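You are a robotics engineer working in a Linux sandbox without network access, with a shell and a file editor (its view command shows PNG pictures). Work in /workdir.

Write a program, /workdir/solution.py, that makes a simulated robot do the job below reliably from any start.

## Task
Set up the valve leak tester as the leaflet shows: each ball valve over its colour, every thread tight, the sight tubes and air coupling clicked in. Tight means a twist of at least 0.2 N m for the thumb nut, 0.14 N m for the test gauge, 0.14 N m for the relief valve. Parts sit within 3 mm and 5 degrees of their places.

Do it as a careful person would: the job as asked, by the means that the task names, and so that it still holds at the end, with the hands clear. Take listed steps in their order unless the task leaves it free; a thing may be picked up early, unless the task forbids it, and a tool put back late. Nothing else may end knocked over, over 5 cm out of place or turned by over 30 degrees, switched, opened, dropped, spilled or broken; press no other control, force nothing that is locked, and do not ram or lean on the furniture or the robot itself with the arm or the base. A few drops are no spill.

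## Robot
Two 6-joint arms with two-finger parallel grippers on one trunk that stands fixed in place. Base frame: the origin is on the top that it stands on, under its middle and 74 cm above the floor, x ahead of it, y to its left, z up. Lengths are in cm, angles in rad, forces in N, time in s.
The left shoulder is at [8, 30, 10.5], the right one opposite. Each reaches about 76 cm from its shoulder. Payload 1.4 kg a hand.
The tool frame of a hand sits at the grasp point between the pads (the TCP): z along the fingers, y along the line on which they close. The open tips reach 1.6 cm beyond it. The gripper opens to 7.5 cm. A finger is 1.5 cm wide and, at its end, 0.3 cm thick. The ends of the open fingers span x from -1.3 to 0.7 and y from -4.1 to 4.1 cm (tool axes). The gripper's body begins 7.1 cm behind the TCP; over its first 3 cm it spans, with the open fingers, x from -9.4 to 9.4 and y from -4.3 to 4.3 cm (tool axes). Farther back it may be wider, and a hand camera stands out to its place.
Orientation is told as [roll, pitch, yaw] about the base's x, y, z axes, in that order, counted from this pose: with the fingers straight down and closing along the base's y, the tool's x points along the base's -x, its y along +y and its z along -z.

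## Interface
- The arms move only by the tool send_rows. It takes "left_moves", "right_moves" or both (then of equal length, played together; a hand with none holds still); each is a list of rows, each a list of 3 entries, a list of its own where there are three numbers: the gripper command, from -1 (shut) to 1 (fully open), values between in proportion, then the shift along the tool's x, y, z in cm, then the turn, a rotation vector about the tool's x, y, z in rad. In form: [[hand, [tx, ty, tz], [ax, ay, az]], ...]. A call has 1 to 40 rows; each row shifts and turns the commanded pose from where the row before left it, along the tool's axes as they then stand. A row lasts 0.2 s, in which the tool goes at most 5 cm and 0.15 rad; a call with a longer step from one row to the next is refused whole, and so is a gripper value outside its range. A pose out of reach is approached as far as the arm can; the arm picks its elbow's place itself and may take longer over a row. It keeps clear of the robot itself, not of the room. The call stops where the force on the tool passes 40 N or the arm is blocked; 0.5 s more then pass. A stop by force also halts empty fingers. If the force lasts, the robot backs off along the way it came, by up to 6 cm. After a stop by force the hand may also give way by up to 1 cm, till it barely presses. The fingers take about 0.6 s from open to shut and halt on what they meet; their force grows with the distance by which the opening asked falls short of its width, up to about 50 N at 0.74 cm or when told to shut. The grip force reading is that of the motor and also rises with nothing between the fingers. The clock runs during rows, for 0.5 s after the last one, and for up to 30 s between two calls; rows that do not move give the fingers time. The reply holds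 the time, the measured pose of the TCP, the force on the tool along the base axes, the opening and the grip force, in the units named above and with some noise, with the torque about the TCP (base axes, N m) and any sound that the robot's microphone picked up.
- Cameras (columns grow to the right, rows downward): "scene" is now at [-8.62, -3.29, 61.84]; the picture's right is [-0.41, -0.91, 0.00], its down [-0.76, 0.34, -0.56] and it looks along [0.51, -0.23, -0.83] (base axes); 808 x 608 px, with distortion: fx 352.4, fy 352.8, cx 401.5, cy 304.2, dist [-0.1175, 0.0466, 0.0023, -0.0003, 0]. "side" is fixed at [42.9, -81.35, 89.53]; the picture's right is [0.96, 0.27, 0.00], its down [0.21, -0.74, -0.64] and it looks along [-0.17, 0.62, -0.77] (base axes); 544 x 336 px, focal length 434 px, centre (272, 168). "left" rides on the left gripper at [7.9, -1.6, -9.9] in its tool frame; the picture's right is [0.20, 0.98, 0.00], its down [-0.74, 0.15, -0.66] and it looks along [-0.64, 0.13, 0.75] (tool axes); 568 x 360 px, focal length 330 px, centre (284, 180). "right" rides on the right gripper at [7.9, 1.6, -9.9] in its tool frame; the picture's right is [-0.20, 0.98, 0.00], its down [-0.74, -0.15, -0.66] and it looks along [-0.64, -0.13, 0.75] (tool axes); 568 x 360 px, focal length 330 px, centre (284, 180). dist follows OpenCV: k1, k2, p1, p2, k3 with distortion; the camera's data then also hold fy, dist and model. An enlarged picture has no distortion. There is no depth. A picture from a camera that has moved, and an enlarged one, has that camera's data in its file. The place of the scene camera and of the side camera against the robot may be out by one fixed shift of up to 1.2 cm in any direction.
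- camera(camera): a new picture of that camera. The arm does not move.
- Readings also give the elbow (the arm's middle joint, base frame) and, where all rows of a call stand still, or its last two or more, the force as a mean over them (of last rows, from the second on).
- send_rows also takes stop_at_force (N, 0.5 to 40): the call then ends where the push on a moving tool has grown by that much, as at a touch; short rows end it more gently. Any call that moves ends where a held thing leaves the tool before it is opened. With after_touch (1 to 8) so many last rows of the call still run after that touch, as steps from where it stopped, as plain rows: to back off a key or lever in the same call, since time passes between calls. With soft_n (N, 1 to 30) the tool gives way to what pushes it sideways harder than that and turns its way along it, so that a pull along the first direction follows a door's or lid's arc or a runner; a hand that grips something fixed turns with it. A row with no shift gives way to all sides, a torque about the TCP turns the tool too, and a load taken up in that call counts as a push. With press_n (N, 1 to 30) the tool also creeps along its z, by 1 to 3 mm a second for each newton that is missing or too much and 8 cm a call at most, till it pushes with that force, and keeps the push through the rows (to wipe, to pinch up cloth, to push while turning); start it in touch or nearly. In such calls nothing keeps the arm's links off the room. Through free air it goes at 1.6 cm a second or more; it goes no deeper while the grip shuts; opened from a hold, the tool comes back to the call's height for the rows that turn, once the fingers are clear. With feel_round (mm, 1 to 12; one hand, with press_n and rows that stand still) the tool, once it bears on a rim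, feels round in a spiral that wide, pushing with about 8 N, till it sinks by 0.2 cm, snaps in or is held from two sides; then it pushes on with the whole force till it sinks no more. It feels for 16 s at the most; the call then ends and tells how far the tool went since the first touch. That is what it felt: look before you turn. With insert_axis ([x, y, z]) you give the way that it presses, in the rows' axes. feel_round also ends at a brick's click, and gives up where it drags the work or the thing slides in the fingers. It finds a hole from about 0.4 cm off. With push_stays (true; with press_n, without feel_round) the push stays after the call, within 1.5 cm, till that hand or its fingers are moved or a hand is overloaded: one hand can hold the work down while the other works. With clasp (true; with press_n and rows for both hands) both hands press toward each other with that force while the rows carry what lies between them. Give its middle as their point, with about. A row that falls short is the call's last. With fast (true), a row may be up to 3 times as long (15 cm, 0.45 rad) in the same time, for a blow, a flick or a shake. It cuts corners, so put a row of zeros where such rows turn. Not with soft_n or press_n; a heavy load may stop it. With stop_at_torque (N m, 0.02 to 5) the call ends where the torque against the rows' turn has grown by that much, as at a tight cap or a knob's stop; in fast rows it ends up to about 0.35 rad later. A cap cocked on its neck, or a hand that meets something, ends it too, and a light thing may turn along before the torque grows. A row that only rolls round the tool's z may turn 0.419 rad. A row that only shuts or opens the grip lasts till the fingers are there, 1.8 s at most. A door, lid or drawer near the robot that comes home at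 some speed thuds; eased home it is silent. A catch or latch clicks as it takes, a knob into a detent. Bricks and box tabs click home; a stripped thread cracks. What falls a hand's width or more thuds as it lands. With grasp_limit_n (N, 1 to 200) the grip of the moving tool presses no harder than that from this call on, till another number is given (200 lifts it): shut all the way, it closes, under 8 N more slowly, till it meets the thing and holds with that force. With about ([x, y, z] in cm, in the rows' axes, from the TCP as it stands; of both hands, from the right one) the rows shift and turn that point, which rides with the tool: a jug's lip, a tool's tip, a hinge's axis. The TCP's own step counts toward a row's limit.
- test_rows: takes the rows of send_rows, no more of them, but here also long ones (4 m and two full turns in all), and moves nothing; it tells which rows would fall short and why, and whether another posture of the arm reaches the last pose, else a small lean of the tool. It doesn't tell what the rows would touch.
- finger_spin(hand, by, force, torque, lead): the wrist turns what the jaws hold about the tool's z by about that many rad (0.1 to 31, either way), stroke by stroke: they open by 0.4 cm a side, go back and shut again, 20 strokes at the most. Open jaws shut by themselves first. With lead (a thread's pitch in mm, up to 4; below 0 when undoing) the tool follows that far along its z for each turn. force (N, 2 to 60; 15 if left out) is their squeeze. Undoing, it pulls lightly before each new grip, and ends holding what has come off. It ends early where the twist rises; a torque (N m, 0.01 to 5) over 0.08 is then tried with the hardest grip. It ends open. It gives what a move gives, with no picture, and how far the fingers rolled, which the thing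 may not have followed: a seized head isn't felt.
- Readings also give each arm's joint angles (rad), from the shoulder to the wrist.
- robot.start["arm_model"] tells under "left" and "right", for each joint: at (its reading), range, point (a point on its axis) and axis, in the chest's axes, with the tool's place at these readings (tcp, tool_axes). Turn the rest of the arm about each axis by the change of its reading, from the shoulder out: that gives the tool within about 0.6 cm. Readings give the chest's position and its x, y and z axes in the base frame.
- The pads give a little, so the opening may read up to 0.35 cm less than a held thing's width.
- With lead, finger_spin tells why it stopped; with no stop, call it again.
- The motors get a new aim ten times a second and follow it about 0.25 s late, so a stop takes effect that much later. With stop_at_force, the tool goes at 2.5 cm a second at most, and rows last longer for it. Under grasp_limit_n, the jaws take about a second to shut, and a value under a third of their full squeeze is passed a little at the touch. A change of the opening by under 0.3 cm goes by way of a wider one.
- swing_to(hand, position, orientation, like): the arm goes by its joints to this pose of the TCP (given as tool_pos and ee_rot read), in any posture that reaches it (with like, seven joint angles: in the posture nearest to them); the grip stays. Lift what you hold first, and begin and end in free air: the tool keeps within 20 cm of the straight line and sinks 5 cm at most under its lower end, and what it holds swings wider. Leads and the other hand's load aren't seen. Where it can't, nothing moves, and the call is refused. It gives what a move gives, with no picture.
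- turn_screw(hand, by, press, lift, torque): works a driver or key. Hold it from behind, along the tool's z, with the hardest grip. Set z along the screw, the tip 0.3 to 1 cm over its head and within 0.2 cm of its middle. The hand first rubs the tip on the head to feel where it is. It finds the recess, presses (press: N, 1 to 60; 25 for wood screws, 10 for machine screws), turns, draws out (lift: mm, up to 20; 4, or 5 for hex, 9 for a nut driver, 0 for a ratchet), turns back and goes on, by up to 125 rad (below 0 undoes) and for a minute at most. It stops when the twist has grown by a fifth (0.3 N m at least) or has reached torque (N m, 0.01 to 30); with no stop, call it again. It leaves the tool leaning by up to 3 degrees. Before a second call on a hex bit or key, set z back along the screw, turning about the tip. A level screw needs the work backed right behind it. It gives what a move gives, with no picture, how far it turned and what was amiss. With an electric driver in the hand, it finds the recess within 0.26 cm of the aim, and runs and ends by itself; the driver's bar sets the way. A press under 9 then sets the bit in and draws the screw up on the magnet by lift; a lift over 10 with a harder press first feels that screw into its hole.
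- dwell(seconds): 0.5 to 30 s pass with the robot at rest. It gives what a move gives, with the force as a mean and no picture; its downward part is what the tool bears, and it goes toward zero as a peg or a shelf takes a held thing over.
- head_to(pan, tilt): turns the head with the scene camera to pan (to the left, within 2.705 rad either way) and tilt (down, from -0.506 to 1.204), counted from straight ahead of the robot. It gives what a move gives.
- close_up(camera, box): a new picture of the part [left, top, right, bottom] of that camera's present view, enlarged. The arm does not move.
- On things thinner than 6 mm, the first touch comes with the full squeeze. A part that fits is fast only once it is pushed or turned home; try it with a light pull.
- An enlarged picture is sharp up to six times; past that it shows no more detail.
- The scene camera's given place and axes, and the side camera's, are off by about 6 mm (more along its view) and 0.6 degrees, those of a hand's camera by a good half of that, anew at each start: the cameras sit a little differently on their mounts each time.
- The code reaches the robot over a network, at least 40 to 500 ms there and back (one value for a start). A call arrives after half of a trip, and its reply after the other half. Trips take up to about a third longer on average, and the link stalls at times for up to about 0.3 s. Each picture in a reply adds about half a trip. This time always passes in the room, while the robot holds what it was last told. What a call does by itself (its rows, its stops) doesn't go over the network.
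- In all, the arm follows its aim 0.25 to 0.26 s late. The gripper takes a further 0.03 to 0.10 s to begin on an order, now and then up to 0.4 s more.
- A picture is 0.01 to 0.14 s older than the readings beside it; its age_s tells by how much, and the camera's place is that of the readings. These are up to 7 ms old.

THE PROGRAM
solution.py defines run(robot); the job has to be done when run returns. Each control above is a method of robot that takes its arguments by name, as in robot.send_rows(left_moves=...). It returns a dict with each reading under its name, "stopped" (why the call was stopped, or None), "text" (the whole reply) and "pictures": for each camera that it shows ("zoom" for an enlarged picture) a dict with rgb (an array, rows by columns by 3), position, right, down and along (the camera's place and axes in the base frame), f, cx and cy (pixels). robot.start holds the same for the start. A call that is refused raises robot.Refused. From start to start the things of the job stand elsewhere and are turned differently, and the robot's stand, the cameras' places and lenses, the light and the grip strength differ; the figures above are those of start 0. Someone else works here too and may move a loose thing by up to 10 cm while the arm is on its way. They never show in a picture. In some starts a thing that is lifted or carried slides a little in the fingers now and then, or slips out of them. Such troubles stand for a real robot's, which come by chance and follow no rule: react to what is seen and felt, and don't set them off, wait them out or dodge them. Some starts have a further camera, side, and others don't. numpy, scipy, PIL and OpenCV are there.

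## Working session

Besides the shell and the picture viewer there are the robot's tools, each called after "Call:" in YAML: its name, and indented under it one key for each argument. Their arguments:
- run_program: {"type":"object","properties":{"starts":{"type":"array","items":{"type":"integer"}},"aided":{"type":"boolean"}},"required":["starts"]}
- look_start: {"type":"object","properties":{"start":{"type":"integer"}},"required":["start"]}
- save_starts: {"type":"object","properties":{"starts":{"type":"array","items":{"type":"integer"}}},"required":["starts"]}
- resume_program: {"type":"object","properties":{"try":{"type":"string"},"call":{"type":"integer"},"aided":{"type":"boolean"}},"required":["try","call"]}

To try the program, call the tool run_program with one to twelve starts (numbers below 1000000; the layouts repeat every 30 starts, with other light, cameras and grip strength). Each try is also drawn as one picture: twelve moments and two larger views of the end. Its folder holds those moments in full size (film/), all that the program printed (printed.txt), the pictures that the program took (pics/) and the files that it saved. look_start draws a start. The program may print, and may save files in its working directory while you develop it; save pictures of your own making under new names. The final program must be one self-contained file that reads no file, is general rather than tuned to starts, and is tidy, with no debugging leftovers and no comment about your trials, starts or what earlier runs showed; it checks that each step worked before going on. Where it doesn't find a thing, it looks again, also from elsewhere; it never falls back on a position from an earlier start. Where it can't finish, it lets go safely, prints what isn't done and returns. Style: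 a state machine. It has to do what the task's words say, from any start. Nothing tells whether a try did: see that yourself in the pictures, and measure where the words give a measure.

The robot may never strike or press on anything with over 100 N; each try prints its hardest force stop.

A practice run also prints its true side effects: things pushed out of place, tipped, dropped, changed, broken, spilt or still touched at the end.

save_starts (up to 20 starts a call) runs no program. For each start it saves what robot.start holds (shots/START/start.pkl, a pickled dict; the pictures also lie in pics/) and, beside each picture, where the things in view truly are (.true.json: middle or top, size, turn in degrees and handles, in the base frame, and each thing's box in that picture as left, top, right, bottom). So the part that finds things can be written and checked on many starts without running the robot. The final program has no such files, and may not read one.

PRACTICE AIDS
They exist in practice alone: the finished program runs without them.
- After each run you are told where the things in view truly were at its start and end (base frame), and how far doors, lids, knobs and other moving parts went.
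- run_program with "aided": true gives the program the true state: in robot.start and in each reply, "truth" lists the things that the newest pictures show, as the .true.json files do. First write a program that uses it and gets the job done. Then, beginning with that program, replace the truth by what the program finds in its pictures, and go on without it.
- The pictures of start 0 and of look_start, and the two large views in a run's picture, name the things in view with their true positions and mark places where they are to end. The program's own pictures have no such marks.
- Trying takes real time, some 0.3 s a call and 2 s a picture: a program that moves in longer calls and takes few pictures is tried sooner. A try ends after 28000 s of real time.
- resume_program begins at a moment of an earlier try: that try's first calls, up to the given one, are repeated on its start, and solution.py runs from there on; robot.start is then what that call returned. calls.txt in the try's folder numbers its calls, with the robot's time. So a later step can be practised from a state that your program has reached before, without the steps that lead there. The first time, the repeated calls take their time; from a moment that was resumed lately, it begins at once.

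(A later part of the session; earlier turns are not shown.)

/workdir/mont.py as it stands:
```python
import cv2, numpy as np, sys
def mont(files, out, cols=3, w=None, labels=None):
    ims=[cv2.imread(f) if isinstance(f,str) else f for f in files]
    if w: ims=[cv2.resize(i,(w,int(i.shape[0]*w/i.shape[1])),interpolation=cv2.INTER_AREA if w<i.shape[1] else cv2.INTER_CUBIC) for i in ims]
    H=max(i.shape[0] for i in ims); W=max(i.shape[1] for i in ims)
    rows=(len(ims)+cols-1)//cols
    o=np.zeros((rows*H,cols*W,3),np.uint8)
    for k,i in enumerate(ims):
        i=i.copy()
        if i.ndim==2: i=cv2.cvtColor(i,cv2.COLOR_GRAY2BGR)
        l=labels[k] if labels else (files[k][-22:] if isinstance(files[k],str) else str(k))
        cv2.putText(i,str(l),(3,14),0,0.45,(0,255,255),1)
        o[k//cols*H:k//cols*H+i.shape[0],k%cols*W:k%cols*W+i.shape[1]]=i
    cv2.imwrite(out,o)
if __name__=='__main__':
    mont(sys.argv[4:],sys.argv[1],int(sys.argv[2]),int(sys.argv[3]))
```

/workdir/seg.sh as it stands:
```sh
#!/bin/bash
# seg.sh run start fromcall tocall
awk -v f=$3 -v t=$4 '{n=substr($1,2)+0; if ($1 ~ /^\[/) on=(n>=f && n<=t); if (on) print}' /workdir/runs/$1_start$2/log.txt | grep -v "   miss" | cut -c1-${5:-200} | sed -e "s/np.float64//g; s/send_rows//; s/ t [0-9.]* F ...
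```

Call:
run_program:
  starts: [15,10,6,7,11,5,8,12,13,14,16,19]
  aided: true

```text
start 15: the program ran to its end; ended at 1227 s after 605 calls; force stops 0; side effects: none; picture: runs/024_start15/film.png
truly, at the start (base frame, cm): ball valve middle [10.7, 64.4, 2.3], turned 174.0 degrees; ball valve middle [15.7, 68.5, 2.3], turned 174.0 degrees; ball valve middle [14.8, 59.4, 2.3], turned 174.0 degrees; ball valve middle [11.1, 69.0, 2.3], turned 174.0 degrees; ball valve middle [15.3, 63.9, 2.3], turned 174.0 degrees; ball valve middle [10.3, 59.8, 2.3], turned 174.0 degrees; clamp plate middle [32.2, 35.9, 1.8], turned -80.0 degrees; thumb nut middle [30.6, 61.4, 0.8], turned 165.0 degrees; thumb nut middle [25.2, 55.3, 0.8], turned -173.0 degrees; sight tube middle [15.5, 10.1, 3.8], turned 158.0 degrees; sight tube middle [13.8, 5.8, 3.8], turned 158.0 degrees; sight tube middle [12.1, 1.6, 3.8], turned 158.0 degrees; sight tube middle [19.8, 8.4, 3.8], turned 158.0 degrees; sight tube middle [18.0, 4.1, 3.8], turned 158.0 degrees; sight tube middle [16.3, -0.1, 3.8], turned 158.0 degrees; test gauge middle [31.3, 11.7, 2.6], turned -75.0 degrees
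truly, at the end (base frame, cm): ball valve middle [15.7, 28.6, 2.8], turned -166.0 degrees; ball valve middle [15.7, 25.0, 2.8], turned -178.0 degrees; ball valve middle [15.7, 35.8, 2.8], turned 172.0 degrees; ball valve middle [15.7, 32.2, 2.8], turned -145.0 degrees; ball valve middle [15.7, 43.0, 2.8], turned 164.0 degrees; ball valve middle [15.7, 39.4, 2.8], turned 156.0 degrees; clamp plate middle [15.8, 34.0, 3.7], turned -90.0 degrees; thumb nut middle [15.7, 20.2, 5.0], turned 35.0 degrees; thumb nut middle [15.7, 47.8, 5.1], turned 7.0 degrees; sight tube middle [15.5, 10.1, 3.8], turned 158.0 degrees; sight tube middle [13.8, 5.8, 3.8], turned 158.0 degrees; sight tube middle [12.1, 1.6, 3.8], turned 158.0 degrees; sight tube middle [19.8, 8.4, 3.8], turned 158.0 degrees; sight tube middle [18.0, 4.1, 3.8], turned 158.0 degrees; sight tube middle [16.3, -0.1, 3.8], turned 158.0 degrees; test gauge middle [22.1, 41.8, 3.8], turned -3.0 degrees
Setback: the arm was stopped on its way.
ERR NotImplementedError('dropped')

start 10: the program ran to its end; ended at 1615 s after 841 calls; force stops 0; side effects: none; picture: runs/024_start10/film.png
truly, at the start (base frame, cm): ball valve middle [13.2, 60.6, 2.3], turned 173.0 degrees; ball valve middle [18.3, 64.6, 2.3], turned 173.0 degrees; ball valve middle [17.2, 55.5, 2.3], turned 173.0 degrees; ball valve middle [13.7, 65.2, 2.3], turned 173.0 degrees; ball valve middle [17.8, 60.1, 2.3], turned 173.0 degrees; ball valve middle [12.7, 56.0, 2.3], turned 173.0 degrees; clamp plate middle [33.8, 34.2, 1.8], turned -83.0 degrees; thumb nut middle [26.7, 63.6, 0.8], turned 158.0 degrees; thumb nut middle [33.5, 54.0, 0.8], turned 177.0 degrees; sight tube middle [15.6, 10.0, 3.8], turned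 170.0 degrees; sight tube middle [14.8, 5.5, 3.8], turned 170.0 degrees; sight tube middle [14.1, 1.0, 3.8], turned 170.0 degrees; sight tube middle [20.1, 9.3, 3.8], turned 170.0 degrees; sight tube middle [19.4, 4.7, 3.8], turned 170.0 degrees; sight tube middle [18.6, 0.2, 3.8], turned 170.0 degrees; test gauge middle [37.2, 7.3, 2.6], turned -85.0 degrees
truly, at the end (base frame, cm): ball valve middle [15.7, 28.6, 2.8], turned -170.0 degrees; ball valve middle [15.7, 25.0, 2.8], turned 175.0 degrees; ball valve middle [15.7, 32.2, 2.8], turned -138.0 degrees; ball valve middle [15.7, 35.8, 2.8], turned 146.0 degrees; ball valve middle [15.7, 43.0, 2.8], turned 168.0 degrees; ball valve middle [15.7, 39.4, 2.8], turned 172.0 degrees; clamp plate middle [15.8, 34.0, 3.7], turned -90.0 degrees; thumb nut middle [15.7, 20.2, 5.0], turned 32.0 degrees; thumb nut middle [15.7, 47.8, 5.1], turned -71.0 degrees; sight tube middle [15.8, 43.0, 6.5], turned -52.0 degrees; sight tube middle [15.8, 35.8, 6.5], turned -65.0 degrees; sight tube middle [15.8, 28.6, 6.5], turned -173.0 degrees; sight tube middle [15.8, 39.4, 6.5], turned -71.0 degrees; sight tube middle [15.8, 32.2, 6.5], turned -144.0 degrees; sight tube middle [15.8, 25.0, 6.4], turned 160.0 degrees; test gauge middle [22.1, 41.8, 3.8], turned 78.0 degrees
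The leak tester is set up.

start 6: the program ran to its end; ended at 1217 s after 631 calls; force stops 0; side effects: none; picture: runs/024_start6/film.png
truly, at the start (base frame, cm): ball valve middle [10.1, -15.5, 2.3], turned -106.0 degrees; ball valve middle [7.0, -9.7, 2.3], turned -106.0 degrees; ball valve middle [15.9, -12.4, 2.3], turned -106.0 degrees; ball valve middle [5.7, -14.2, 2.3], turned -106.0 degrees; ball valve middle [11.5, -11.1, 2.3], turned -106.0 degrees; ball valve middle [14.6, -16.8, 2.3], turned -106.0 degrees; clamp plate middle [42.5, -3.4, 1.8], turned -31.0 degrees; thumb nut middle [17.6, 13.9, 0.8], turned -141.0 degrees; thumb nut middle [15.2, 4.9, 0.8], turned -156.0 degrees; sight tube middle [39.6, -31.0, 3.8], turned -169.0 degrees; sight tube middle [40.5, -35.5, 3.8], turned -169.0 degrees; sight tube middle [41.3, -40.0, 3.8], turned -169.0 degrees; sight tube middle [44.1, -30.1, 3.8], turned -169.0 degrees; sight tube middle [45.0, -34.6, 3.8], turned -169.0 degrees; sight tube middle [45.8, -39.1, 3.8], turned -169.0 degrees; test gauge middle [61.4, -24.3, 2.6], turned -39.0 degrees
truly, at the end (base frame, cm): ball valve middle [33.3, -18.2, 2.8], turned -129.0 degrees; ball valve middle [35.8, -20.7, 2.8], turned -108.0 degrees; ball valve middle [28.2, -13.1, 2.8], turned -131.0 degrees; ball valve middle [30.7, -15.6, 2.8], turned -119.0 degrees; ball valve middle [23.1, -8.0, 2.8], turned -128.0 degrees; ball valve middle [25.6, -10.5, 2.8], turned -99.0 degrees; clamp plate middle [29.5, -14.3, 3.7], turned -45.0 degrees; thumb nut middle [39.2, -24.1, 5.0], turned 119.0 degrees; thumb nut middle [19.7, -4.6, 5.2], turned 161.0 degrees; sight tube middle [39.6, -31.0, 3.8], turned -169.0 degrees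; sight tube middle [40.5, -35.5, 3.8], turned -169.0 degrees; sight tube middle [41.3, -40.0, 3.8], turned -169.0 degrees; sight tube middle [44.1, -30.1, 3.8], turned -169.0 degrees; sight tube middle [45.0, -34.6, 3.8], turned -169.0 degrees; sight tube middle [45.8, -39.1, 3.8], turned -169.0 degrees; test gauge middle [28.5, -4.3, 3.8], turned 5.0 degrees
Setback: the coupling is not seen in the fingers.
Setback: the coupling is not seen in the fingers.
Setback: the coupling is not seen in the fingers.
Setback: the arm was stopped on its way.
Setback: the arm was stopped on its way.
Setback: the coupling is not seen in the fingers.
Setback: the coupling is not seen in the fingers.
Setback: the coupling is not seen in the fingers.
Not done: place air coupling
Not done: place sight tube 1
Not done: place sight tube 2
Not done: place sight tube 3
Not done: place sight tube 4
Not done: place sight tube 5
Not done: place sight tube 6
Not done: park

start 7: the program ran to its end; ended at 1334 s after 670 calls; force stops 0; side effects: none; picture: runs/024_start7/film.png
truly, at the start (base frame, cm): ball valve middle [7.0, -11.4, 2.3], turned -174.0 degrees; ball valve middle [11.1, -6.4, 2.3], turned -174.0 degrees; ball valve middle [12.1, -15.5, 2.3], turned -174.0 degrees; ball valve middle [6.6, -6.9, 2.3], turned -174.0 degrees; ball valve middle [11.6, -10.9, 2.3], turned -174.0 degrees; ball valve middle [7.5, -16.0, 2.3], turned -174.0 degrees; clamp plate middle [44.3, -2.5, 1.8], turned -53.0 degrees; thumb nut middle [25.3, 14.6, 0.8], turned -161.0 degrees; thumb nut middle [11.6, 7.8, 0.8], turned -156.0 degrees; sight tube middle [34.8, -42.3, 3.8], turned -111.0 degrees; sight tube middle [39.1, -43.9, 3.8], turned -111.0 degrees;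 sight tube middle [43.4, -45.5, 3.8], turned -111.0 degrees; sight tube middle [36.4, -38.0, 3.8], turned -111.0 degrees; sight tube middle [40.8, -39.6, 3.8], turned -111.0 degrees; sight tube middle [45.1, -41.2, 3.8], turned -111.0 degrees; test gauge middle [48.2, -31.7, 2.6], turned -61.0 degrees
truly, at the end (base frame, cm): ball valve middle [33.3, -18.1, 2.8], turned 165.0 degrees; ball valve middle [25.7, -10.5, 2.8], turned 155.0 degrees; ball valve middle [28.2, -13.1, 2.8], turned 168.0 degrees; ball valve middle [30.7, -15.6, 2.8], turned -140.0 degrees; ball valve middle [23.1, -8.0, 2.8], turned 166.0 degrees; ball valve middle [35.9, -20.7, 2.8], turned 144.0 degrees; clamp plate middle [29.5, -14.3, 3.7], turned -45.0 degrees; thumb nut middle [39.2, -24.1, 5.0], turned -133.0 degrees; thumb nut middle [19.7, -4.6, 5.1], turned -70.0 degrees; sight tube middle [28.2, -13.0, 6.5], turned -93.0 degrees; sight tube middle [33.3, -18.1, 6.5], turned -87.0 degrees; sight tube middle [35.8, -20.7, 6.4], turned -92.0 degrees; sight tube middle [23.1, -7.9, 6.5], turned -45.0 degrees; sight tube middle [25.7, -10.5, 6.5], turned -101.0 degrees; sight tube middle [30.8, -15.6, 6.5], turned -105.0 degrees; test gauge middle [28.5, -4.3, 3.8], turned 89.0 degrees
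The leak tester is set up.

start 11: the program ran to its end; ended at 1503 s after 686 calls; force stops 0; side effects: none; picture: runs/024_start11/film.png
truly, at the start (base frame, cm): ball valve middle [12.2, -16.6, 2.3], turned -161.0 degrees; ball valve middle [15.0, -10.8, 2.3], turned -161.0 degrees; ball valve middle [18.0, -19.5, 2.3], turned -161.0 degrees; ball valve middle [10.6, -12.3, 2.3], turned -161.0 degrees; ball valve middle [16.5, -15.1, 2.3], turned -161.0 degrees; ball valve middle [13.7, -21.0, 2.3], turned -161.0 degrees; clamp plate middle [47.7, -7.2, 1.8], turned -43.0 degrees; thumb nut middle [9.1, 3.3, 0.8], turned -172.0 degrees; thumb nut middle [28.4, 11.6, 0.8], turned -147.0 degrees; sight tube middle [34.0, -39.8, 3.8], turned -101.0 degrees; sight tube middle [38.5, -40.7, 3.8], turned -101.0 degrees; sight tube middle [43.1, -41.6, 3.8], turned -101.0 degrees; sight tube middle [35.0, -35.3, 3.8], turned -101.0 degrees; sight tube middle [39.5, -36.2, 3.8], turned -101.0 degrees; sight tube middle [44.0, -37.1, 3.8], turned -101.0 degrees; test gauge middle [56.7, -33.1, 2.6], turned -17.0 degrees
truly, at the end (base frame, cm): ball valve middle [36.8, -21.7, 2.8], turned 155.0 degrees; ball valve middle [39.4, -24.2, 2.8], turned 132.0 degrees; ball valve middle [31.7, -16.6, 2.8], turned -146.0 degrees; ball valve middle [34.3, -19.1, 2.8], turned 144.0 degrees; ball valve middle [26.7, -11.5, 2.8], turned -173.0 degrees; ball valve middle [29.2, -14.1, 2.8], turned -140.0 degrees; clamp plate middle [33.0, -17.8, 3.7], turned -45.0 degrees; thumb nut middle [23.3, -8.1, 5.0], turned -114.0 degrees; thumb nut middle [42.8, -27.6, 5.0], turned 114.0 degrees; sight tube middle [31.8, -16.6, 6.4], turned -87.0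 degrees; sight tube middle [36.9, -21.7, 6.4], turned -92.0 degrees; sight tube middle [39.4, -24.2, 6.4], turned -85.0 degrees; sight tube middle [26.7, -11.5, 6.4], turned -46.0 degrees; sight tube middle [29.2, -14.0, 6.4], turned -94.0 degrees; sight tube middle [34.3, -19.1, 6.4], turned -98.0 degrees; test gauge middle [32.0, -7.8, 3.8], turned 29.0 degrees
The leak tester is set up.

start 5: the program ran to its end; ended at 1475 s after 775 calls; force stops 0; side effects: none; picture: runs/024_start5/film.png
truly, at the start (base frame, cm): ball valve middle [18.5, 64.9, 2.3], turned -159.0 degrees; ball valve middle [21.2, 70.8, 2.3], turned -159.0 degrees; ball valve middle [24.4, 62.2, 2.3], turned -159.0 degrees; ball valve middle [16.9, 69.2, 2.3], turned -159.0 degrees; ball valve middle [22.8, 66.5, 2.3], turned -159.0 degrees; ball valve middle [20.1, 60.6, 2.3], turned -159.0 degrees; clamp plate middle [38.0, 46.8, 1.8], turned -89.0 degrees; thumb nut middle [31.2, 66.8, 0.8], turned 163.0 degrees; thumb nut middle [32.5, 61.7, 0.8], turned 179.0 degrees; sight tube middle [8.5, 16.4, 3.8], turned -146.0 degrees; sight tube middle [11.1, 12.6, 3.8], turned -146.0 degrees; sight tube middle [13.7, 8.8, 3.8], turned -146.0 degrees; sight tube middle [12.3, 19.0, 3.8], turned -146.0 degrees; sight tube middle [14.9, 15.2, 3.8], turned -146.0 degrees; sight tube middle [17.5, 11.4, 3.8], turned -146.0 degrees; test gauge middle [26.4, 5.9, 2.6], turned -84.0 degrees
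truly, at the end (base frame, cm): ball valve middle [20.7, 48.0, 2.8], turned -179.0 degrees; ball valve middle [20.7, 30.0, 2.8], turned -139.0 degrees; ball valve middle [20.7, 40.8, 2.8], turned 178.0 degrees; ball valve middle [20.7, 37.2, 2.8], turned 172.0 degrees; ball valve middle [20.7, 33.6, 2.8], turned 171.0 degrees; ball valve middle [20.7, 44.4, 2.8], turned 179.0 degrees; clamp plate middle [20.8, 39.0, 3.7], turned -90.0 degrees; thumb nut middle [20.7, 52.8, 5.1], turned -130.0 degrees; thumb nut middle [20.7, 25.2, 5.0], turned 60.0 degrees; sight tube middle [20.8, 40.8, 6.5], turned 0.0 degrees; sight tube middle [20.8, 33.6, 6.5], turned -117.0 degrees; sight tube middle [20.8, 30.0, 6.4], turned -125.0 degrees; sight tube middle [20.8, 48.0, 6.5], turned -65.0 degrees; sight tube middle [20.8, 44.4, 6.5], turned -2.0 degrees; sight tube middle [20.8, 37.2, 6.5], turned -1.0 degrees; test gauge middle [27.1, 46.8, 3.8], turned 5.0 degrees
Setback: the nut is not to be seen.
Setback: the nut was not where it had been seen.
The leak tester is set up.

start 8: the program ran to its end; ended at 1321 s after 697 calls; force stops 0; side effects: none; picture: runs/024_start8/film.png
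truly, at the start (base frame, cm): ball valve middle [12.7, 66.3, 2.3], turned 161.0 degrees; ball valve middle [18.6, 69.2, 2.3], turned 161.0 degrees; ball valve middle [15.6, 60.4, 2.3], turned 161.0 degrees; ball valve middle [14.2, 70.6, 2.3], turned 161.0 degrees; ball valve middle [17.1, 64.8, 2.3], turned 161.0 degrees; ball valve middle [11.3, 61.9, 2.3], turned 161.0 degrees; clamp plate middle [37.4, 36.0, 1.8], turned -83.0 degrees; thumb nut middle [40.9, 60.9, 0.8], turned -148.0 degrees; thumb nut middle [35.5, 63.6, 0.8], turned -150.0 degrees; sight tube middle [20.1, 16.6, 3.8], turned 165.0 degrees; sight tube middle [18.9, 12.1, 3.8], turned 165.0 degrees; sight tube middle [17.8, 7.7, 3.8], turned 165.0 degrees; sight tube middle [24.5, 15.4, 3.8], turned 165.0 degrees; sight tube middle [23.4, 11.0, 3.8], turned 165.0 degrees; sight tube middle [22.2, 6.5, 3.8], turned 165.0 degrees; test gauge middle [32.9, 9.7, 2.6], turned -101.0 degrees
truly, at the end (base frame, cm): ball valve middle [20.7, 33.6, 2.8], turned 106.0 degrees; ball valve middle [20.7, 30.0, 2.8], turned 169.0 degrees; ball valve middle [20.7, 37.2, 2.8], turned 149.0 degrees; ball valve middle [20.7, 44.4, 2.8], turned 114.0 degrees; clamp plate middle [20.8, 39.0, 3.7], turned -90.0 degrees; thumb nut middle [20.7, 25.2, 5.0], turned -50.0 degrees; thumb nut middle [20.7, 52.8, 5.1], turned 165.0 degrees; sight tube middle [20.8, 48.0, 6.5], turned -114.0 degrees; sight tube middle [20.8, 40.8, 6.5], turned -78.0 degrees; sight tube middle [20.8, 33.6, 6.5], turned -172.0 degrees; sight tube middle [20.8, 44.4, 6.5], turned 155.0 degrees; sight tube middle [20.8, 37.2, 6.5], turned 166.0 degrees; sight tube middle [20.7, 30.0, 6.4], turned 170.0 degrees; test gauge middle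 [27.1, 46.8, 3.8], turned -8.0 degrees; relief valve middle [27.1, 38.0, 3.9], turned -54.0 degrees; air coupling middle [27.1, 30.6, 3.6], turned -57.0 degrees
Setback: the tube does not go in.
The leak tester is set up.

start 12: the program ran to its end; ended at 588 s after 465 calls; force stops 0; side effects: none; picture: runs/024_start12/film.png
truly, at the start (base frame, cm): ball valve middle [17.2, 60.3, 2.3], turned 164.0 degrees; ball valve middle [22.9, 63.5, 2.3], turned 164.0 degrees; ball valve middle [20.4, 54.6, 2.3], turned 164.0 degrees; ball valve middle [18.5, 64.8, 2.3], turned 164.0 degrees; ball valve middle [21.7, 59.1, 2.3], turned 164.0 degrees; ball valve middle [16.0, 55.9, 2.3], turned 164.0 degrees; clamp plate middle [43.5, 35.8, 1.8], turned -80.0 degrees; thumb nut middle [30.9, 56.2, 0.8], turned -169.0 degrees; thumb nut middle [40.1, 59.9, 0.8], turned 159.0 degrees; sight tube middle [22.1, 9.8, 3.8], turned -171.0 degrees; sight tube middle [22.8, 5.3, 3.8], turned -171.0 degrees; sight tube middle [23.6, 0.8, 3.8], turned -171.0 degrees; sight tube middle [26.6, 10.6, 3.8], turned -171.0 degrees; sight tube middle [27.4, 6.1, 3.8], turned -171.0 degrees; sight tube middle [28.1, 1.5, 3.8], turned -171.0 degrees; test gauge middle [42.5, 7.4, 2.6], turned -59.0 degrees
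truly, at the end (base frame, cm): ball valve middle [25.7, 28.6, 2.8], turned 99.0 degrees; ball valve middle [25.7, 25.0, 2.8], turned 96.0 degrees; ball valve middle [25.7, 35.8, 2.8], turned 121.0 degrees; ball valve middle [25.7, 32.2, 2.8], turned 90.0 degrees; ball valve middle [25.7, 43.0, 2.8], turned 135.0 degrees; ball valve middle [25.7, 39.4, 2.8], turned 110.0 degrees; clamp plate middle [25.7, 37.7, 5.8], turned -90.0 degrees; thumb nut middle [30.9, 56.2, 0.8], turned -169.0 degrees; thumb nut middle [40.1, 59.9, 0.8], turned 159.0 degrees; sight tube middle [22.1, 9.8, 3.8], turned -171.0 degrees; sight tube middle [22.8, 5.3, 3.8], turned -171.0 degrees; sight tube middle [23.6, 0.8, 3.8], turned -171.0 degrees; sight tube middle [26.6, 10.6, 3.8], turned -171.0 degrees; sight tube middle [27.4, 6.1, 3.8], turned -171.0 degrees; sight tube middle [28.1, 1.5, 3.8], turned -171.0 degrees; test gauge middle [42.5, 7.4, 2.6], turned -59.0 degrees
Setback: the plate does not go in.
Setback: the plate does not go in.
Setback: the plate does not go in.
Setback: the plate does not go in.
Setback: the plate does not go in.
Setback: the plate does not go in.
Setback: the plate does not go in.
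Setback: the plate does not go in.
Not done: place clamp plate
Not done: place thumb nut 1
Not done: run down thumb nut 1
Not done: place thumb nut 2
Not done: run down thumb nut 2
Not done: tighten thumb nut 2
Not done: tighten thumb nut 1
Not done: place gauge
Not done: run down gauge
Not done: tighten gauge
Not done: place relief valve
Not done: run down relief valve
Not done: tighten relief valve
Not done: place air coupling
Not done: place sight tube 1
Not done: place sight tube 2
Not done: place sight tube 3
Not done: place sight tube 4
Not done: place sight tube 5
Not done: place sight tube 6
Not done: park

start 13: the program ran to its end; ended at 1594 s after 708 calls; force stops 0; side effects: none; picture: runs/024_start13/film.png
truly, at the start (base frame, cm): ball valve middle [10.6, 55.9, 2.3], turned 165.0 degrees; ball valve middle [16.3, 59.1, 2.3], turned 165.0 degrees; ball valve middle [13.9, 50.3, 2.3], turned 165.0 degrees; ball valve middle [11.9, 60.4, 2.3], turned 165.0 degrees; ball valve middle [15.1, 54.7, 2.3], turned 165.0 degrees; ball valve middle [9.4, 51.5, 2.3], turned 165.0 degrees; clamp plate middle [41.7, 31.8, 1.8], turned -96.0 degrees; thumb nut middle [33.8, 54.0, 0.8], turned -170.0 degrees; sight tube middle [14.9, 16.3, 3.8], turned 153.0 degrees; sight tube middle [12.8, 12.2, 3.8], turned 153.0 degrees; sight tube middle [10.6, 8.1, 3.8], turned 153.0 degrees; sight tube middle [19.0, 14.2, 3.8], turned 153.0 degrees; sight tube middle [16.8, 10.1, 3.8], turned 153.0 degrees; sight tube middle [14.7, 6.0, 3.8], turned 153.0 degrees; test gauge middle [29.9, 6.1, 2.6], turned -78.0 degrees; relief valve middle [28.9, 11.0, 2.7], turned -78.0 degrees
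truly, at the end (base frame, cm): ball valve middle [25.7, 28.6, 2.8], turned 80.0 degrees; ball valve middle [25.7, 25.0, 2.8], turned 79.0 degrees; ball valve middle [25.7, 35.8, 2.8], turned 112.0 degrees; ball valve middle [25.7, 32.2, 2.8], turned 89.0 degrees; ball valve middle [25.7, 43.0, 2.8], turned 127.0 degrees; ball valve middle [25.7, 39.4, 2.8], turned 109.0 degrees; clamp plate middle [25.7, 34.0, 3.7], turned -90.0 degrees; thumb nut middle [25.7, 20.2, 5.0], turned 142.0 degrees; thumb nut middle [25.7, 47.8, 5.1], turned 76.0 degrees; sight tube middle [25.7, 42.9, 6.5], turned -126.0 degrees; sight tube middle [25.7, 35.7, 6.5], turned 158.0 degrees; sight tube middle [25.7, 24.9, 6.4], turned 179.0 degrees; sight tube middle [25.7, 39.3, 6.5], turned 159.0 degrees; sight tube middle [25.7, 32.1, 6.5], turned 160.0 degrees; sight tube middle [25.7, 28.5, 6.5], turned -180.0 degrees; test gauge middle [32.1, 41.8, 3.8], turned -8.0 degrees
The leak tester is set up.

start 14: the program ran to its end; ended at 1489 s after 756 calls; force stops 0; side effects: none; picture: runs/024_start14/film.png
truly, at the start (base frame, cm): ball valve middle [12.4, 54.1, 2.3], turned 160.0 degrees; ball valve middle [18.3, 56.9, 2.3], turned 160.0 degrees; ball valve middle [15.1, 48.2, 2.3], turned 160.0 degrees; ball valve middle [14.0, 58.5, 2.3], turned 160.0 degrees; ball valve middle [16.7, 52.6, 2.3], turned 160.0 degrees; ball valve middle [10.8, 49.8, 2.3], turned 160.0 degrees; clamp plate middle [44.3, 34.3, 1.8], turned -94.0 degrees; thumb nut middle [22.9, 67.1, 0.8], turned 162.0 degrees; thumb nut middle [28.6, 61.1, 0.8], turned 163.0 degrees; sight tube middle [19.6, 13.5, 3.8], turned 154.0 degrees; sight tube middle [17.6, 9.4,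 3.8], turned 154.0 degrees; sight tube middle [15.7, 5.2, 3.8], turned 154.0 degrees; sight tube middle [23.8, 11.5, 3.8], turned 154.0 degrees; sight tube middle [21.8, 7.4, 3.8], turned 154.0 degrees; sight tube middle [19.8, 3.2, 3.8], turned 154.0 degrees; test gauge middle [39.4, 7.3, 2.6], turned -98.0 degrees
truly, at the end (base frame, cm): ball valve middle [25.7, 28.6, 2.8], turned 80.0 degrees; ball valve middle [25.7, 25.0, 2.8], turned 91.0 degrees; ball valve middle [25.7, 35.8, 2.8], turned 113.0 degrees; ball valve middle [25.7, 32.2, 2.8], turned 93.0 degrees; ball valve middle [25.7, 43.0, 2.8], turned 130.0 degrees; ball valve middle [25.7, 39.4, 2.8], turned 108.0 degrees; clamp plate middle [25.7, 34.0, 3.7], turned -90.0 degrees; thumb nut middle [25.7, 20.2, 5.0], turned -11.0 degrees; thumb nut middle [25.7, 47.8, 5.1], turned 10.0 degrees; sight tube middle [25.8, 42.9, 6.5], turned -125.0 degrees; sight tube middle [25.7, 35.7, 6.5], turned 161.0 degrees; sight tube middle [25.7, 28.5, 6.5], turned -170.0 degrees; sight tube middle [25.7, 39.3, 6.5], turned 155.0 degrees; sight tube middle [25.7, 32.1, 6.5], turned 166.0 degrees; sight tube middle [25.7, 24.9, 6.4], turned 174.0 degrees; test gauge middle [32.1, 41.8, 3.8], turned -10.0 degrees
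Setback: the nut does not go in.
Setback: the tube does not go in.
The leak tester is set up.

start 16: the program ran to its end; ended at 224 s after 146 calls; force stops 0; side effects: none; picture: runs/024_start16/film.png
truly, at the start (base frame, cm): ball valve middle [13.5, 62.6, 2.3], turned 144.0 degrees; ball valve middle [19.9, 63.6, 2.3], turned 144.0 degrees; ball valve middle [14.5, 56.1, 2.3], turned 144.0 degrees; ball valve middle [16.2, 66.3, 2.3], turned 144.0 degrees; ball valve middle [17.2, 59.8, 2.3], turned 144.0 degrees; ball valve middle [10.8, 58.8, 2.3], turned 144.0 degrees; clamp plate middle [42.5, 42.2, 1.8], turned -92.0 degrees; thumb nut middle [28.2, 58.0, 0.8], turned -143.0 degrees; thumb nut middle [36.2, 55.9, 0.8], turned -166.0 degrees; sight tube middle [15.3, 14.6, 3.8], turned 172.0 degrees; sight tube middle [14.7, 10.0, 3.8], turned 172.0 degrees; sight tube middle [14.1, 5.4, 3.8], turned 172.0 degrees; sight tube middle [19.8, 13.9, 3.8], turned 172.0 degrees; sight tube middle [19.2, 9.4, 3.8], turned 172.0 degrees; sight tube middle [18.6, 4.8, 3.8], turned 172.0 degrees; test gauge middle [39.4, 7.4, 2.6], turned -53.0 degrees
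truly, at the end (base frame, cm): ball valve middle [25.7, 28.6, 2.8], turned 63.0 degrees; ball valve middle [25.7, 25.0, 2.8], turned 72.0 degrees; ball valve middle [25.7, 35.8, 2.8], turned 89.0 degrees; ball valve middle [25.7, 32.2, 2.8], turned 77.0 degrees; ball valve middle [25.7, 43.0, 2.8], turned 129.0 degrees; ball valve middle [25.7, 39.4, 2.8], turned 78.0 degrees; clamp plate middle [42.4, 43.5, 1.8], turned -92.0 degrees; thumb nut middle [36.2, 55.9, 0.8], turned -166.0 degrees; sight tube middle [15.3, 14.6, 3.8], turned 172.0 degrees; sight tube middle [14.7, 10.0, 3.8], turned 172.0 degrees; sight tube middle [14.1, 5.4, 3.8], turned 172.0 degrees; sight tube middle [19.8, 13.9, 3.8], turned 172.0 degrees; sight tube middle [19.2, 9.4, 3.8], turned 172.0 degrees; sight tube middle [18.6, 4.8, 3.8], turned 172.0 degrees; test gauge middle [39.4, 7.4, 2.6], turned -53.0 degrees; relief valve middle [36.4, 11.4, 2.7], turned -53.0 degrees
Setback: the arm was stopped on its way.
ERR NotImplementedError('dropped')

start 19: the program ran to its end; ended at 775 s after 373 calls; force stops 0; side effects: none; picture: runs/024_start19/film.png
truly, at the start (base frame, cm): ball valve middle [4.8, 52.3, 2.3], turned 166.0 degrees; ball valve middle [10.4, 55.6, 2.3], turned 166.0 degrees; ball valve middle [8.1, 46.7, 2.3], turned 166.0 degrees; ball valve middle [5.9, 56.8, 2.3], turned 166.0 degrees; ball valve middle [9.2, 51.2, 2.3], turned 166.0 degrees; ball valve middle [3.6, 47.8, 2.3], turned 166.0 degrees; clamp plate middle [34.5, 37.0, 1.8], turned -88.0 degrees; thumb nut middle [28.1, 61.2, 0.8], turned 165.0 degrees; thumb nut middle [34.8, 56.1, 0.8], turned 150.0 degrees; sight tube middle [11.0, 8.9, 3.8], turned -165.0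 degrees; sight tube middle [12.2, 4.5, 3.8], turned -165.0 degrees; sight tube middle [13.4, 0.0, 3.8], turned -165.0 degrees; sight tube middle [15.4, 10.1, 3.8], turned -165.0 degrees; sight tube middle [16.6, 5.7, 3.8], turned -165.0 degrees; sight tube middle [17.8, 1.2, 3.8], turned -165.0 degrees; test gauge middle [28.0, 9.5, 2.6], turned -121.0 degrees
truly, at the end (base frame, cm): ball valve middle [4.8, 52.3, 2.3], turned 166.0 degrees; ball valve middle [10.4, 55.6, 2.3], turned 166.0 degrees; ball valve middle [8.1, 46.7, 2.3], turned 166.0 degrees; ball valve middle [5.9, 56.8, 2.3], turned 166.0 degrees; ball valve middle [9.2, 51.2, 2.3], turned 166.0 degrees; ball valve middle [3.6, 47.8, 2.3], turned 166.0 degrees; clamp plate middle [34.5, 37.0, 1.8], turned -88.0 degrees; thumb nut middle [28.1, 61.2, 0.8], turned 165.0 degrees; thumb nut middle [34.8, 56.1, 0.8], turned 150.0 degrees; sight tube middle [11.0, 8.9, 3.8], turned -165.0 degrees; sight tube middle [12.2, 4.5, 3.8], turned -165.0 degrees; sight tube middle [13.4, 0.0, 3.8], turned -165.0 degrees; sight tube middle [15.4, 10.1, 3.8], turned -165.0 degrees; sight tube middle [16.6, 5.7, 3.8], turned -165.0 degrees; sight tube middle [17.8, 1.2, 3.8], turned -165.0 degrees; test gauge middle [28.0, 9.5, 2.6], turned -121.0 degrees
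Setback: the colours on the manifold cannot be read.
Setback: the colours on the manifold cannot be read.
Setback: the colours on the manifold cannot be read.
Setback: the colours on the manifold cannot be read.
Setback: the colours on the manifold cannot be read.
Setback: the colours on the manifold cannot be read.
Setback: the colours on the manifold cannot be read.
Setback: the colours on the manifold cannot be read.
Not done: survey 
Not done: place ball valve 1
Not done: place ball valve 2
Not done: place ball valve 3
Not done: place ball valve 4
Not done: place ball valve 5
Not done: place ball valve 6
Not done: place clamp plate
Not done: place thumb nut 1
Not done: run down thumb nut 1
Not done: place thumb nut 2
Not done: run down thumb nut 2
Not done: tighten thumb nut 2
Not done: tighten thumb nut 1
Not done: place gauge
Not done: run down gauge
Not done: tighten gauge
Not done: place relief valve
Not done: run down relief valve
Not done: tighten relief valve
Not done: place air coupling
Not done: place sight tube 1
Not done: place sight tube 2
Not done: place sight tube 3
Not done: place sight tube 4
Not done: place sight tube 5
Not done: place sight tube 6
Not done: park
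```

```bash
cd /workdir; stat -c '%y %n' runs/024_start*/log.txt | cut -c12-19,36- | sed 's/runs.024_start//; s/.log.txt//' | tr '\n' ' '; echo; for s in 15 16; do echo == $s; n=$(grep -m1 SETBACK runs/024_start$s/log.txt | cut -d' ' -f1 | tr -d '['); ./seg.sh 024 $s $((n-7)) $((n+4)) 420 | grep -v TRUTH; grep TRUTH runs/024_start$s/log.txt | grep -o "('\(relief\|air\|clamp\)[^)]*)"; done
```

```text
11:12:37 10 11:10:47 11 10:52:47 12 11:10:59 13 11:10:00 14 11:03:58 15 10:41:04 16 10:52:44 19 11:09:17 5 11:04:34 6 11:06:09 7 11:06:56 8 
== 15
595 25 F [1.1, 0.1, 1.8] M [0.06, 0.07, 0.02] o 3.970 0.100
596 fit 141 fitting tray 3 0.840 rate [0.84 1. 189. ] moved [-0.09 -0.09 -0.02] 0.1s
596 STATE pick_up relief valve
597 7 F [0.2, -0.1, 0.7] M [0.09, 0.01, 0.03] o 3.970 0.200
598 fit 142 fitting tray 3 0.790 rate [0.79 1. 155. ] moved [-0.01 -0.02 -0.02] 0.1s
599 1 {'lim': 30.0} F [0.1, 0.4, 2.1] M [-0.03, 0.01, 0.04] o 2.510 25.200
600 6 F [0.1, -0.3, -2.6] M [0.02, -0.05, 0.01] o 2.510 25.900
601 fit 143 relief valve 1 0.780 rate [0.75 1. 74. ] moved [0. 0. 0.] 0.0s
601 fit 143 relief valve 1 0.790 rate [0.75 1. 74. ] moved [0. 0. 0.] 0.1s
601 fit 143 relief valve 1 0.780 rate [0.78 1. 76. ] moved [0.04 -0.01 -0.03] 0.1s
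601 fit 143 manifold 11 0.000 rate [0. 1. 0.] moved [0. 0. 0.] 0.0s
601 STATE carry relief valve
602 18 F [-2.4, -0.8, -2.4] M [0.0, -0.06, 0.01] o 0.000 28.700 stopped in row 16 (left hand): the held thing left the tool; the commanded pose is now the measured one
602 SETBACK Setback('the arm was stopped on its way') ['carry:1664', 'travel:1376', 'go:1032']
602 STATE recover relief valve
602 
602 checkpoint recover
603 dwell {'seconds': 0.5} F [-1.2, -1.0, -2.2] M [0.01, 0.0, 0.02] o 0.000 29.400
605 SETBACK NotImplementedError('dropped') ['recover:1770']
605 Traceback (most recent call last):
 File "solution.py", line 1864, in run
 try: f(Spy(robot))
 ~^^^^^^^^^^^^
 File "solution.py", line 1896, in run
 job=STATE['job']=Job(robot); job.run()
 ~~~~~~~^^
 File "solution.py", line 1456, in run
 state = state()
 File "solution.py", line 1880, in g
 try: return f(self)
 ~^^^^^^
 File "solution.py", line 1770, in recover
 self.bench.look('scene'); self.bench.look(); raise NotImplementedError('dropped')
 ^^^^^^^^^^^^^^^^^^^^^^^^^^^^^^^^^^^^
NotImplementedError: dropped

('clamp plate', [15.8, 34.0, 3.7], -90.0, 0)
('relief valve', [32.5, 29.1, 1.7], -99.0, 180)
== 16
136 23 F [0.2, 1.5, 1.5] M [0.01, 0.05, -0.03] o 5.370 0.000
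137 fit 55 plate 1 0.910 rate [0.91 1. 168. ] moved [-0.05 -0.05 -0.03] 0.1s
137 STATE pick_up clamp plate
138 6 F [0.4, 0.4, 2.2] M [0.0, 0.03, -0.01] o 5.370 0.100
139 fit 56 plate 1 0.880 rate [0.88 1. 148. ] moved [0.03 0.02 0.01] 0.0s
140 1 {'lim': 60} F [2.6, 0.9, 2.9] M [0.14, 0.06, 0.0] o 4.390 52.900
141 7 F [-0.8, 0.2, -4.9] M [-0.01, -0.02, 0.02] o 4.390 53.100
142 fit 57 plate 1 0.870 rate [0.71 1. 147. ] moved [0. 0. 0.] 0.1s
142 fit 57 plate 1 0.880 rate [0.71 1. 147. ] moved [0. 0. 0.] 0.2s
142 fit 57 plate 1 0.880 rate [0.88 1. 147. ] moved [-0. -0.04 -0.03] 0.1s
142 fit 57 manifold 7 0.800 rate [0.8 1. 109. ] moved [-0.15 0.08 0.12] 0.1s
142 STATE carry clamp plate
143 24 F [-5.0, -2.2, -1.8] M [-0.02, 0.01, 0.01] o 0.000 40.600 stopped in row 13 (left hand): the held thing left the tool; the commanded pose is now the measured one
143 SETBACK Setback('the arm was stopped on its way') ['carry:1664', 'travel:1376', 'go:1032']
143 STATE recover clamp plate
143 
143 checkpoint recover
144 dwell {'seconds': 0.5} F [-1.8, -1.3, -0.8] M [-0.03, -0.01, -0.02] o 0.000 41.100
146 SETBACK NotImplementedError('dropped') ['recover:1770']
146 Traceback (most recent call last):
 File "solution.py", line 1864, in run
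 try: f(Spy(robot))
 ~^^^^^^^^^^^^
 File "solution.py", line 1896, in run
 job=STATE['job']=Job(robot); job.run()
 ~~~~~~~^^
 File "solution.py", line 1456, in run
 state = state()
 File "solution.py", line 1880, in g
 try: return f(self)
 ~^^^^^^
 File "solution.py", line 1770, in recover
 self.bench.look('scene'); self.bench.look(); raise NotImplementedError('dropped')
 ^^^^^^^^^^^^^^^^^^^^^^^^^^^^^^^^^^^^
NotImplementedError: dropped

('clamp plate', [42.4, 43.5, 1.8], -92.0, 0)
('relief valve', [36.4, 11.4, 2.7], -53.0, 0)
```

```bash
cd /workdir; cd runs; for s in 15 16; do ls 024_start$s/pics/*.png | tail -2; done; python3 - <<'E'
import cv2,glob,numpy as np
ims=[]
for s,c in ((15,(300,100,560,295)),(16,(250,60,510,255))):
    f=sorted(glob.glob(f'024_start{s}/pics/*.png'))[-2:]
    a=cv2.imread(f[0]); b=cv2.imread(f[1])
    a=cv2.resize(a[c[1]:c[3],c[0]:c[2]],(640,480),interpolation=cv2.INTER_CUBIC); b=cv2.resize(b,(757,480))
    ims.append(np.hstack([a,b]))
cv2.imwrite('../tmp/m.png',np.vstack(ims))
E
cd ..; ./seg.sh 024 12 122 142 150 | grep -v TRUTH;  grep -m1 TRUTH runs/024_start12/log.txt | grep -o "('\(clamp\)[^)]*)"
```

```text
024_start15/pics/664_scene.png
024_start15/pics/665_left.png
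024_start16/pics/173_scene.png
024_start16/pics/174_left.png
122 4 F [-0.4, 0.2, 1.8] M [-0.01, 0.03, -0.01] o 1.180 28.200
122 OFF 0.686 [0.012 -0.022 0.663] lean 0.003 held [-0.102 0.007 2.205]
123 4 F [1.4, 0.7, 1.4] M [-0.02, 0.04, -0.01] o 1.180 28.300
123 OFF 0.013 [0.109 -0.075 0.076] lean 0.003 held [-0.102 0.007 2.205]
123 STATE let_go ball valve 6
124 1 F [0.8, 1.0, 1.5] M [-0.06, 0.04, -0.03] o 2.660 0.000
125 5 F [0.1, 1.5, -0.5] M [-0.04, -0.01, -0.03] o 2.660 0.200
126 fit 50 manifold 7 0.750 rate [0.75 1. 434. ] moved [-0.03 -0.08 -0.02] 0.2s
126 SEATED -0.023 [9.024 0.053 -0.023] 0.002
126 STATE place clamp plate
126 checkpoint place
127 24 F [-0.2, -0.2, 1.2] M [0.03, 0.05, 0.0] o 5.370 0.000
128 fit 51 plate 1 0.840 rate [0.84 0.99 179. ] moved [0.08 -0.08 -0.01] 0.1s
128 STATE pick_up clamp plate
129 6 F [0.2, -0.6, 1.7] M [-0.03, 0.01, 0.02] o 5.370 0.000
130 fit 52 plate 1 0.840 rate [0.84 0.99 167. ] moved [0.01 -0.15 -0.06] 0.0s
131 1 {'lim': 60} F [1.0, 0.8, 3.0] M [0.05, 0.05, 0.01] o 4.400 51.300
132 7 F [0.1, 0.7, -5.1] M [-0.1, -0.05, 0.02] o 4.400 51.000
133 fit 53 plate 1 0.800 rate [0.62 0.98 168. ] moved [0. 0. 0.] 0.1s
133 fit 53 plate 1 0.800 rate [0.62 0.98 168. ] moved [0. 0. 0.] 0.3s
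133 fit 53 plate 1 0.800 rate [0.8 0.98 167. ] moved [0.03 -0.06 -0.05] 0.1s
133 fit 53 manifold 7 0.770 rate [0.77 0.97 167. ] moved [-0.04 -0.14 0.02] 0.1s
133 STATE carry clamp plate
134 21 F [1.5, -0.2, -1.9] M [-0.17, 0.04, 0.02] o 4.400 51.100
135 fit 54 plate 1 0.750 rate [0.75 0.99 167. ] moved [0. 0. 0.] 0.1s
135 fit 54 plate 1 0.760 rate [0.75 0.99 167. ] moved [0. 0. 0.] 0.3s
135 fit 54 plate 1 0.750 rate [0.75 0.99 167. ] moved [-0. 0. -0.02] 0.1s
135 fit 54 manifold 7 0.800 rate [0.8 1. 62. ] moved [0.01 -0.01 0.01] 0.1s
135 STATE align clamp plate
136 4 F [-0.5, -0.4, -3.2] M [-0.12, 0.01, 0.0] o 4.400 51.100
136 OFF 3.400 [-0.009 -0.09 3.359] lean 0.009 held [-0.048 -0.011 1.995]
137 fit 55 plate 1 0.760 rate [0.76 0.99 167. ] moved [0. 0. 0.] 0.0s
137 fit 55 plate 1 0.770 rate [0.76 0.99 167. ] moved [0. 0. 0.] 0.2s
137 fit 55 plate 1 0.760 rate [0.76 0.99 167. ] moved [-0. 0.01 -0.01] 0.0s
137 fit 55 manifold 7 0.820 rate [0.82 1. 59. ] moved [-0.02 -0.02 0.02] 0.1s
137 STATE insert clamp plate
138 4 F [0.3, 0.8, 0.0] M [0.11, 0.03, 0.03] o 4.400 51.300
138 OFF 2.647 [0.003 -0.05 2.712] lean 0.003 held [-0.054 -0.01 1.999]
139 fit 56 plate 1 0.790 rate [0.76 0.99 167. ] moved [0. 0. 0.] 0.1s
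139 fit 56 plate 1 0.790 rate [0.76 0.99 167. ] moved [0. 0. 0.] 0.3s
139 fit 56 plate 1 0.790 rate [0.79 0.99 167. ] moved [0. 0.01 -0. ] 0.1s
139 fit 56 manifold 7 0.810 rate [0.81 1. 58. ] moved [0.04 -0.06 0.03] 0.1s
140 4 F [1.7, -0.5, 0.9] M [0.33, 0.1, 0.04] o 4.400 51.300
140 OFF 2.024 [0.024 0.083 2.119] lean 0.009 held [-0.059 -0.012 2.001]
141 fit 57 plate 1 0.750 rate [0.52 0.99 167. ] moved [0. 0. 0.] 0.0s
141 fit 57 plate 1 0.780 rate [0.52 0.99 167. ] moved [0. 0. 0.] 0.3s
141 fit 57 plate 1 0.750 rate [0.75 1. 165. ] moved [0.01 0.01 0. ] 0.0s
141 fit 57 manifold 7 0.880 rate [0.88 1. 60. ] moved [0.01 -0. 0. ] 0.1s
141 STATE align clamp plate
142 5 F [-1.8, -1.8, -5.0] M [-0.07, 0.03, 0.03] o 4.370 51.100
142 OFF 3.400 [-0.109 -0.211 3.391] lean 0.005 held [-0.07 -0.019 1.995]
('clamp plate', [25.8, 37.6, 5.9], -91.0, 4)
```

View /workdir/tmp/m.png

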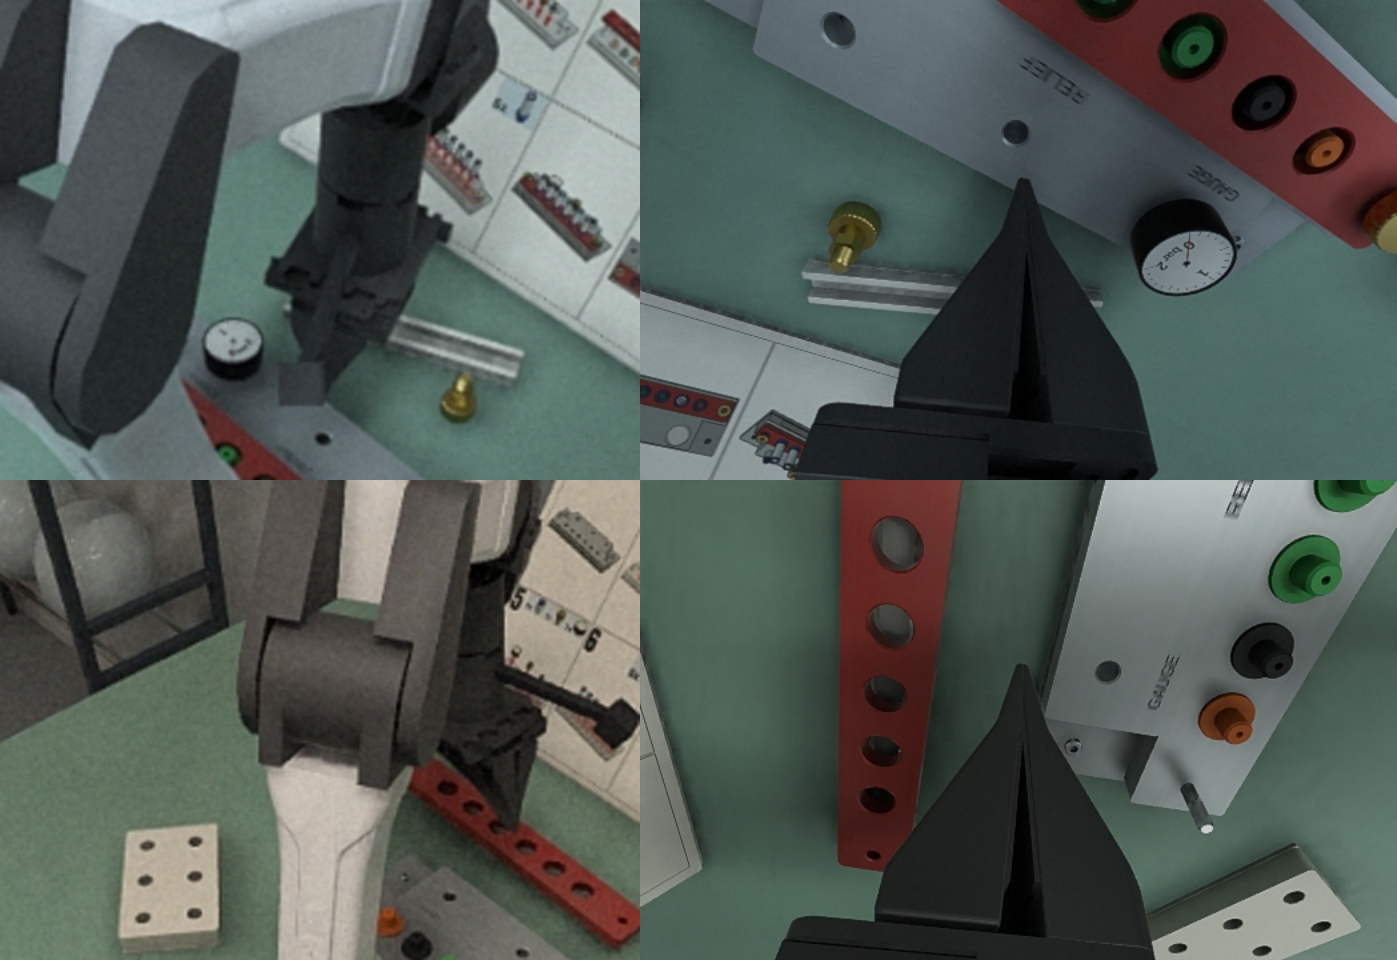

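```bash
cd /workdir; ./seg.sh 024 12 0 6 150 | grep "plate"; ./seg.sh 024 19 0 46 130 | grep "fit\|SETB" | head -30; cd runs/024_start19; ls v0[0-2]*.jpg | tr '\n' ' '; python3 ../../mont.py /workdir/tmp/m.png 3 560 $(ls v0[01]*.jpg | sed -n '7,15p')
```

```text
2 search 1 plate [(0.68, [43.6, 28.9]), (0.67, [42.8, 32.9]), (0.64, [66.4, 8.5]), (0.63, [44.4, 26.1])] 0.1s
3 fit 3 plate 1 0.680 rate [0.64 0.85 219. ] moved [0.04 4.32 -0.6 ] 0.7s
2 fit 2 plate 1 0.000 rate [0.09 0.82 292. ] moved [0. 0. 0.] 0.7s
3 fit 3 plate 1 0.000 rate [0.09 0.78 292. ] moved [0. 0. 0.] 0.6s
4 fit 4 plate 1 0.000 rate [0.12 0.95 292. ] moved [0. 0. 0.] 0.6s
5 fit 5 plate 1 0.000 rate [0.09 1. 292. ] moved [0. 0. 0.] 0.6s
6 fit 6 valve tray 7 0.880 rate [0.88 1. 443. ] moved [0.26 0.84 -0.83] 1.3s
7 fit 7 tube tray 7 0.900 rate [0.9 0.95 638. ] moved [0.09 -0.06 -0.11] 1.4s
7 search 1 fitting tray [(0.88, [28.9, 10.5])] 0.2s
8 fit 8 fitting tray 4 0.830 rate [0.83 0.97 280. ] moved [0.03 -0.15 -0.04] 1.1s
9 fit 9 nut 1 0.920 rate [0.92 1. 58. ] moved [0.4 0.6 -0.01] 0.1s
13 fit 11 manifold 1 0.840 rate [0.23 0.81 296. ] moved [0. 0. 0.] 0.6s
13 fit 11 manifold 1 0.000 rate [0.08 0.51 239. ] moved [0. 0. 0.] 0.5s
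13 fit 11 manifold 1 0.840 rate [0.83 1. 251. ] moved [-0.03 2.76 -0.07] 0.5s
14 fit 12 plate 1 0.880 rate [0.88 1. 259. ] moved [0.02 -0.31 -0. ] 0.4s
16 fit 13 manifold 1 0.870 rate [0.87 0.98 286. ] moved [-0.66 -0.84 -0.28] 0.5s
18 fit 14 manifold 1 0.870 rate [0.87 1. 229. ] moved [-0.39 0.89 -0.09] 0.1s
20 fit 15 manifold 1 0.850 rate [0.85 1. 198. ] moved [0.13 -0.49 -0.07] 0.1s
31 fit 22 nut 1 0.910 rate [0.91 1. 58. ] moved [0.56 0.58 -0.33] 0.1s
33 fit 23 manifold 1 0.780 rate [0.78 1. 100. ] moved [-0.68 0.37 -0.15] 0.0s
35 fit 24 manifold 1 0.000 rate [0.22 1. 24. ] moved [0. 0. 0.] 0.0s
37 fit 25 manifold 1 0.820 rate [0.82 1. 295. ] moved [-0.03 0.05 -0.1 ] 0.4s
39 fit 26 manifold 1 0.840 rate [0.84 1. 282. ] moved [-0.08 -0.01 -0.01] 0.1s
41 fit 27 manifold 1 0.840 rate [0.84 1. 290. ] moved [0.02 0. -0.01] 0.0s
41 SETBACK Setback('the colours on the manifold cannot be read') ['survey:1610', 'read_colours:1512']
44 fit 29 plate 1 0.000 rate [0.13 0.69 254. ] moved [0. 0. 0.] 0.4s
45 fit 30 plate 1 0.000 rate [0.09 0.83 292. ] moved [0. 0. 0.] 0.5s
46 fit 31 valve tray 7 0.880 rate [0.88 1. 443. ] moved [-0.05 0.09 0.03] 1.3s
v002.jpg v003.jpg v004.jpg v005.jpg v006.jpg v007.jpg v008.jpg v009.jpg v011.jpg v012.jpg v013.jpg v014.jpg v015.jpg v016.jpg v018.jpg v020.jpg v022.jpg v023.jpg v024.jpg v025.jpg v026.jpg v027.jpg v029.jpg 
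```

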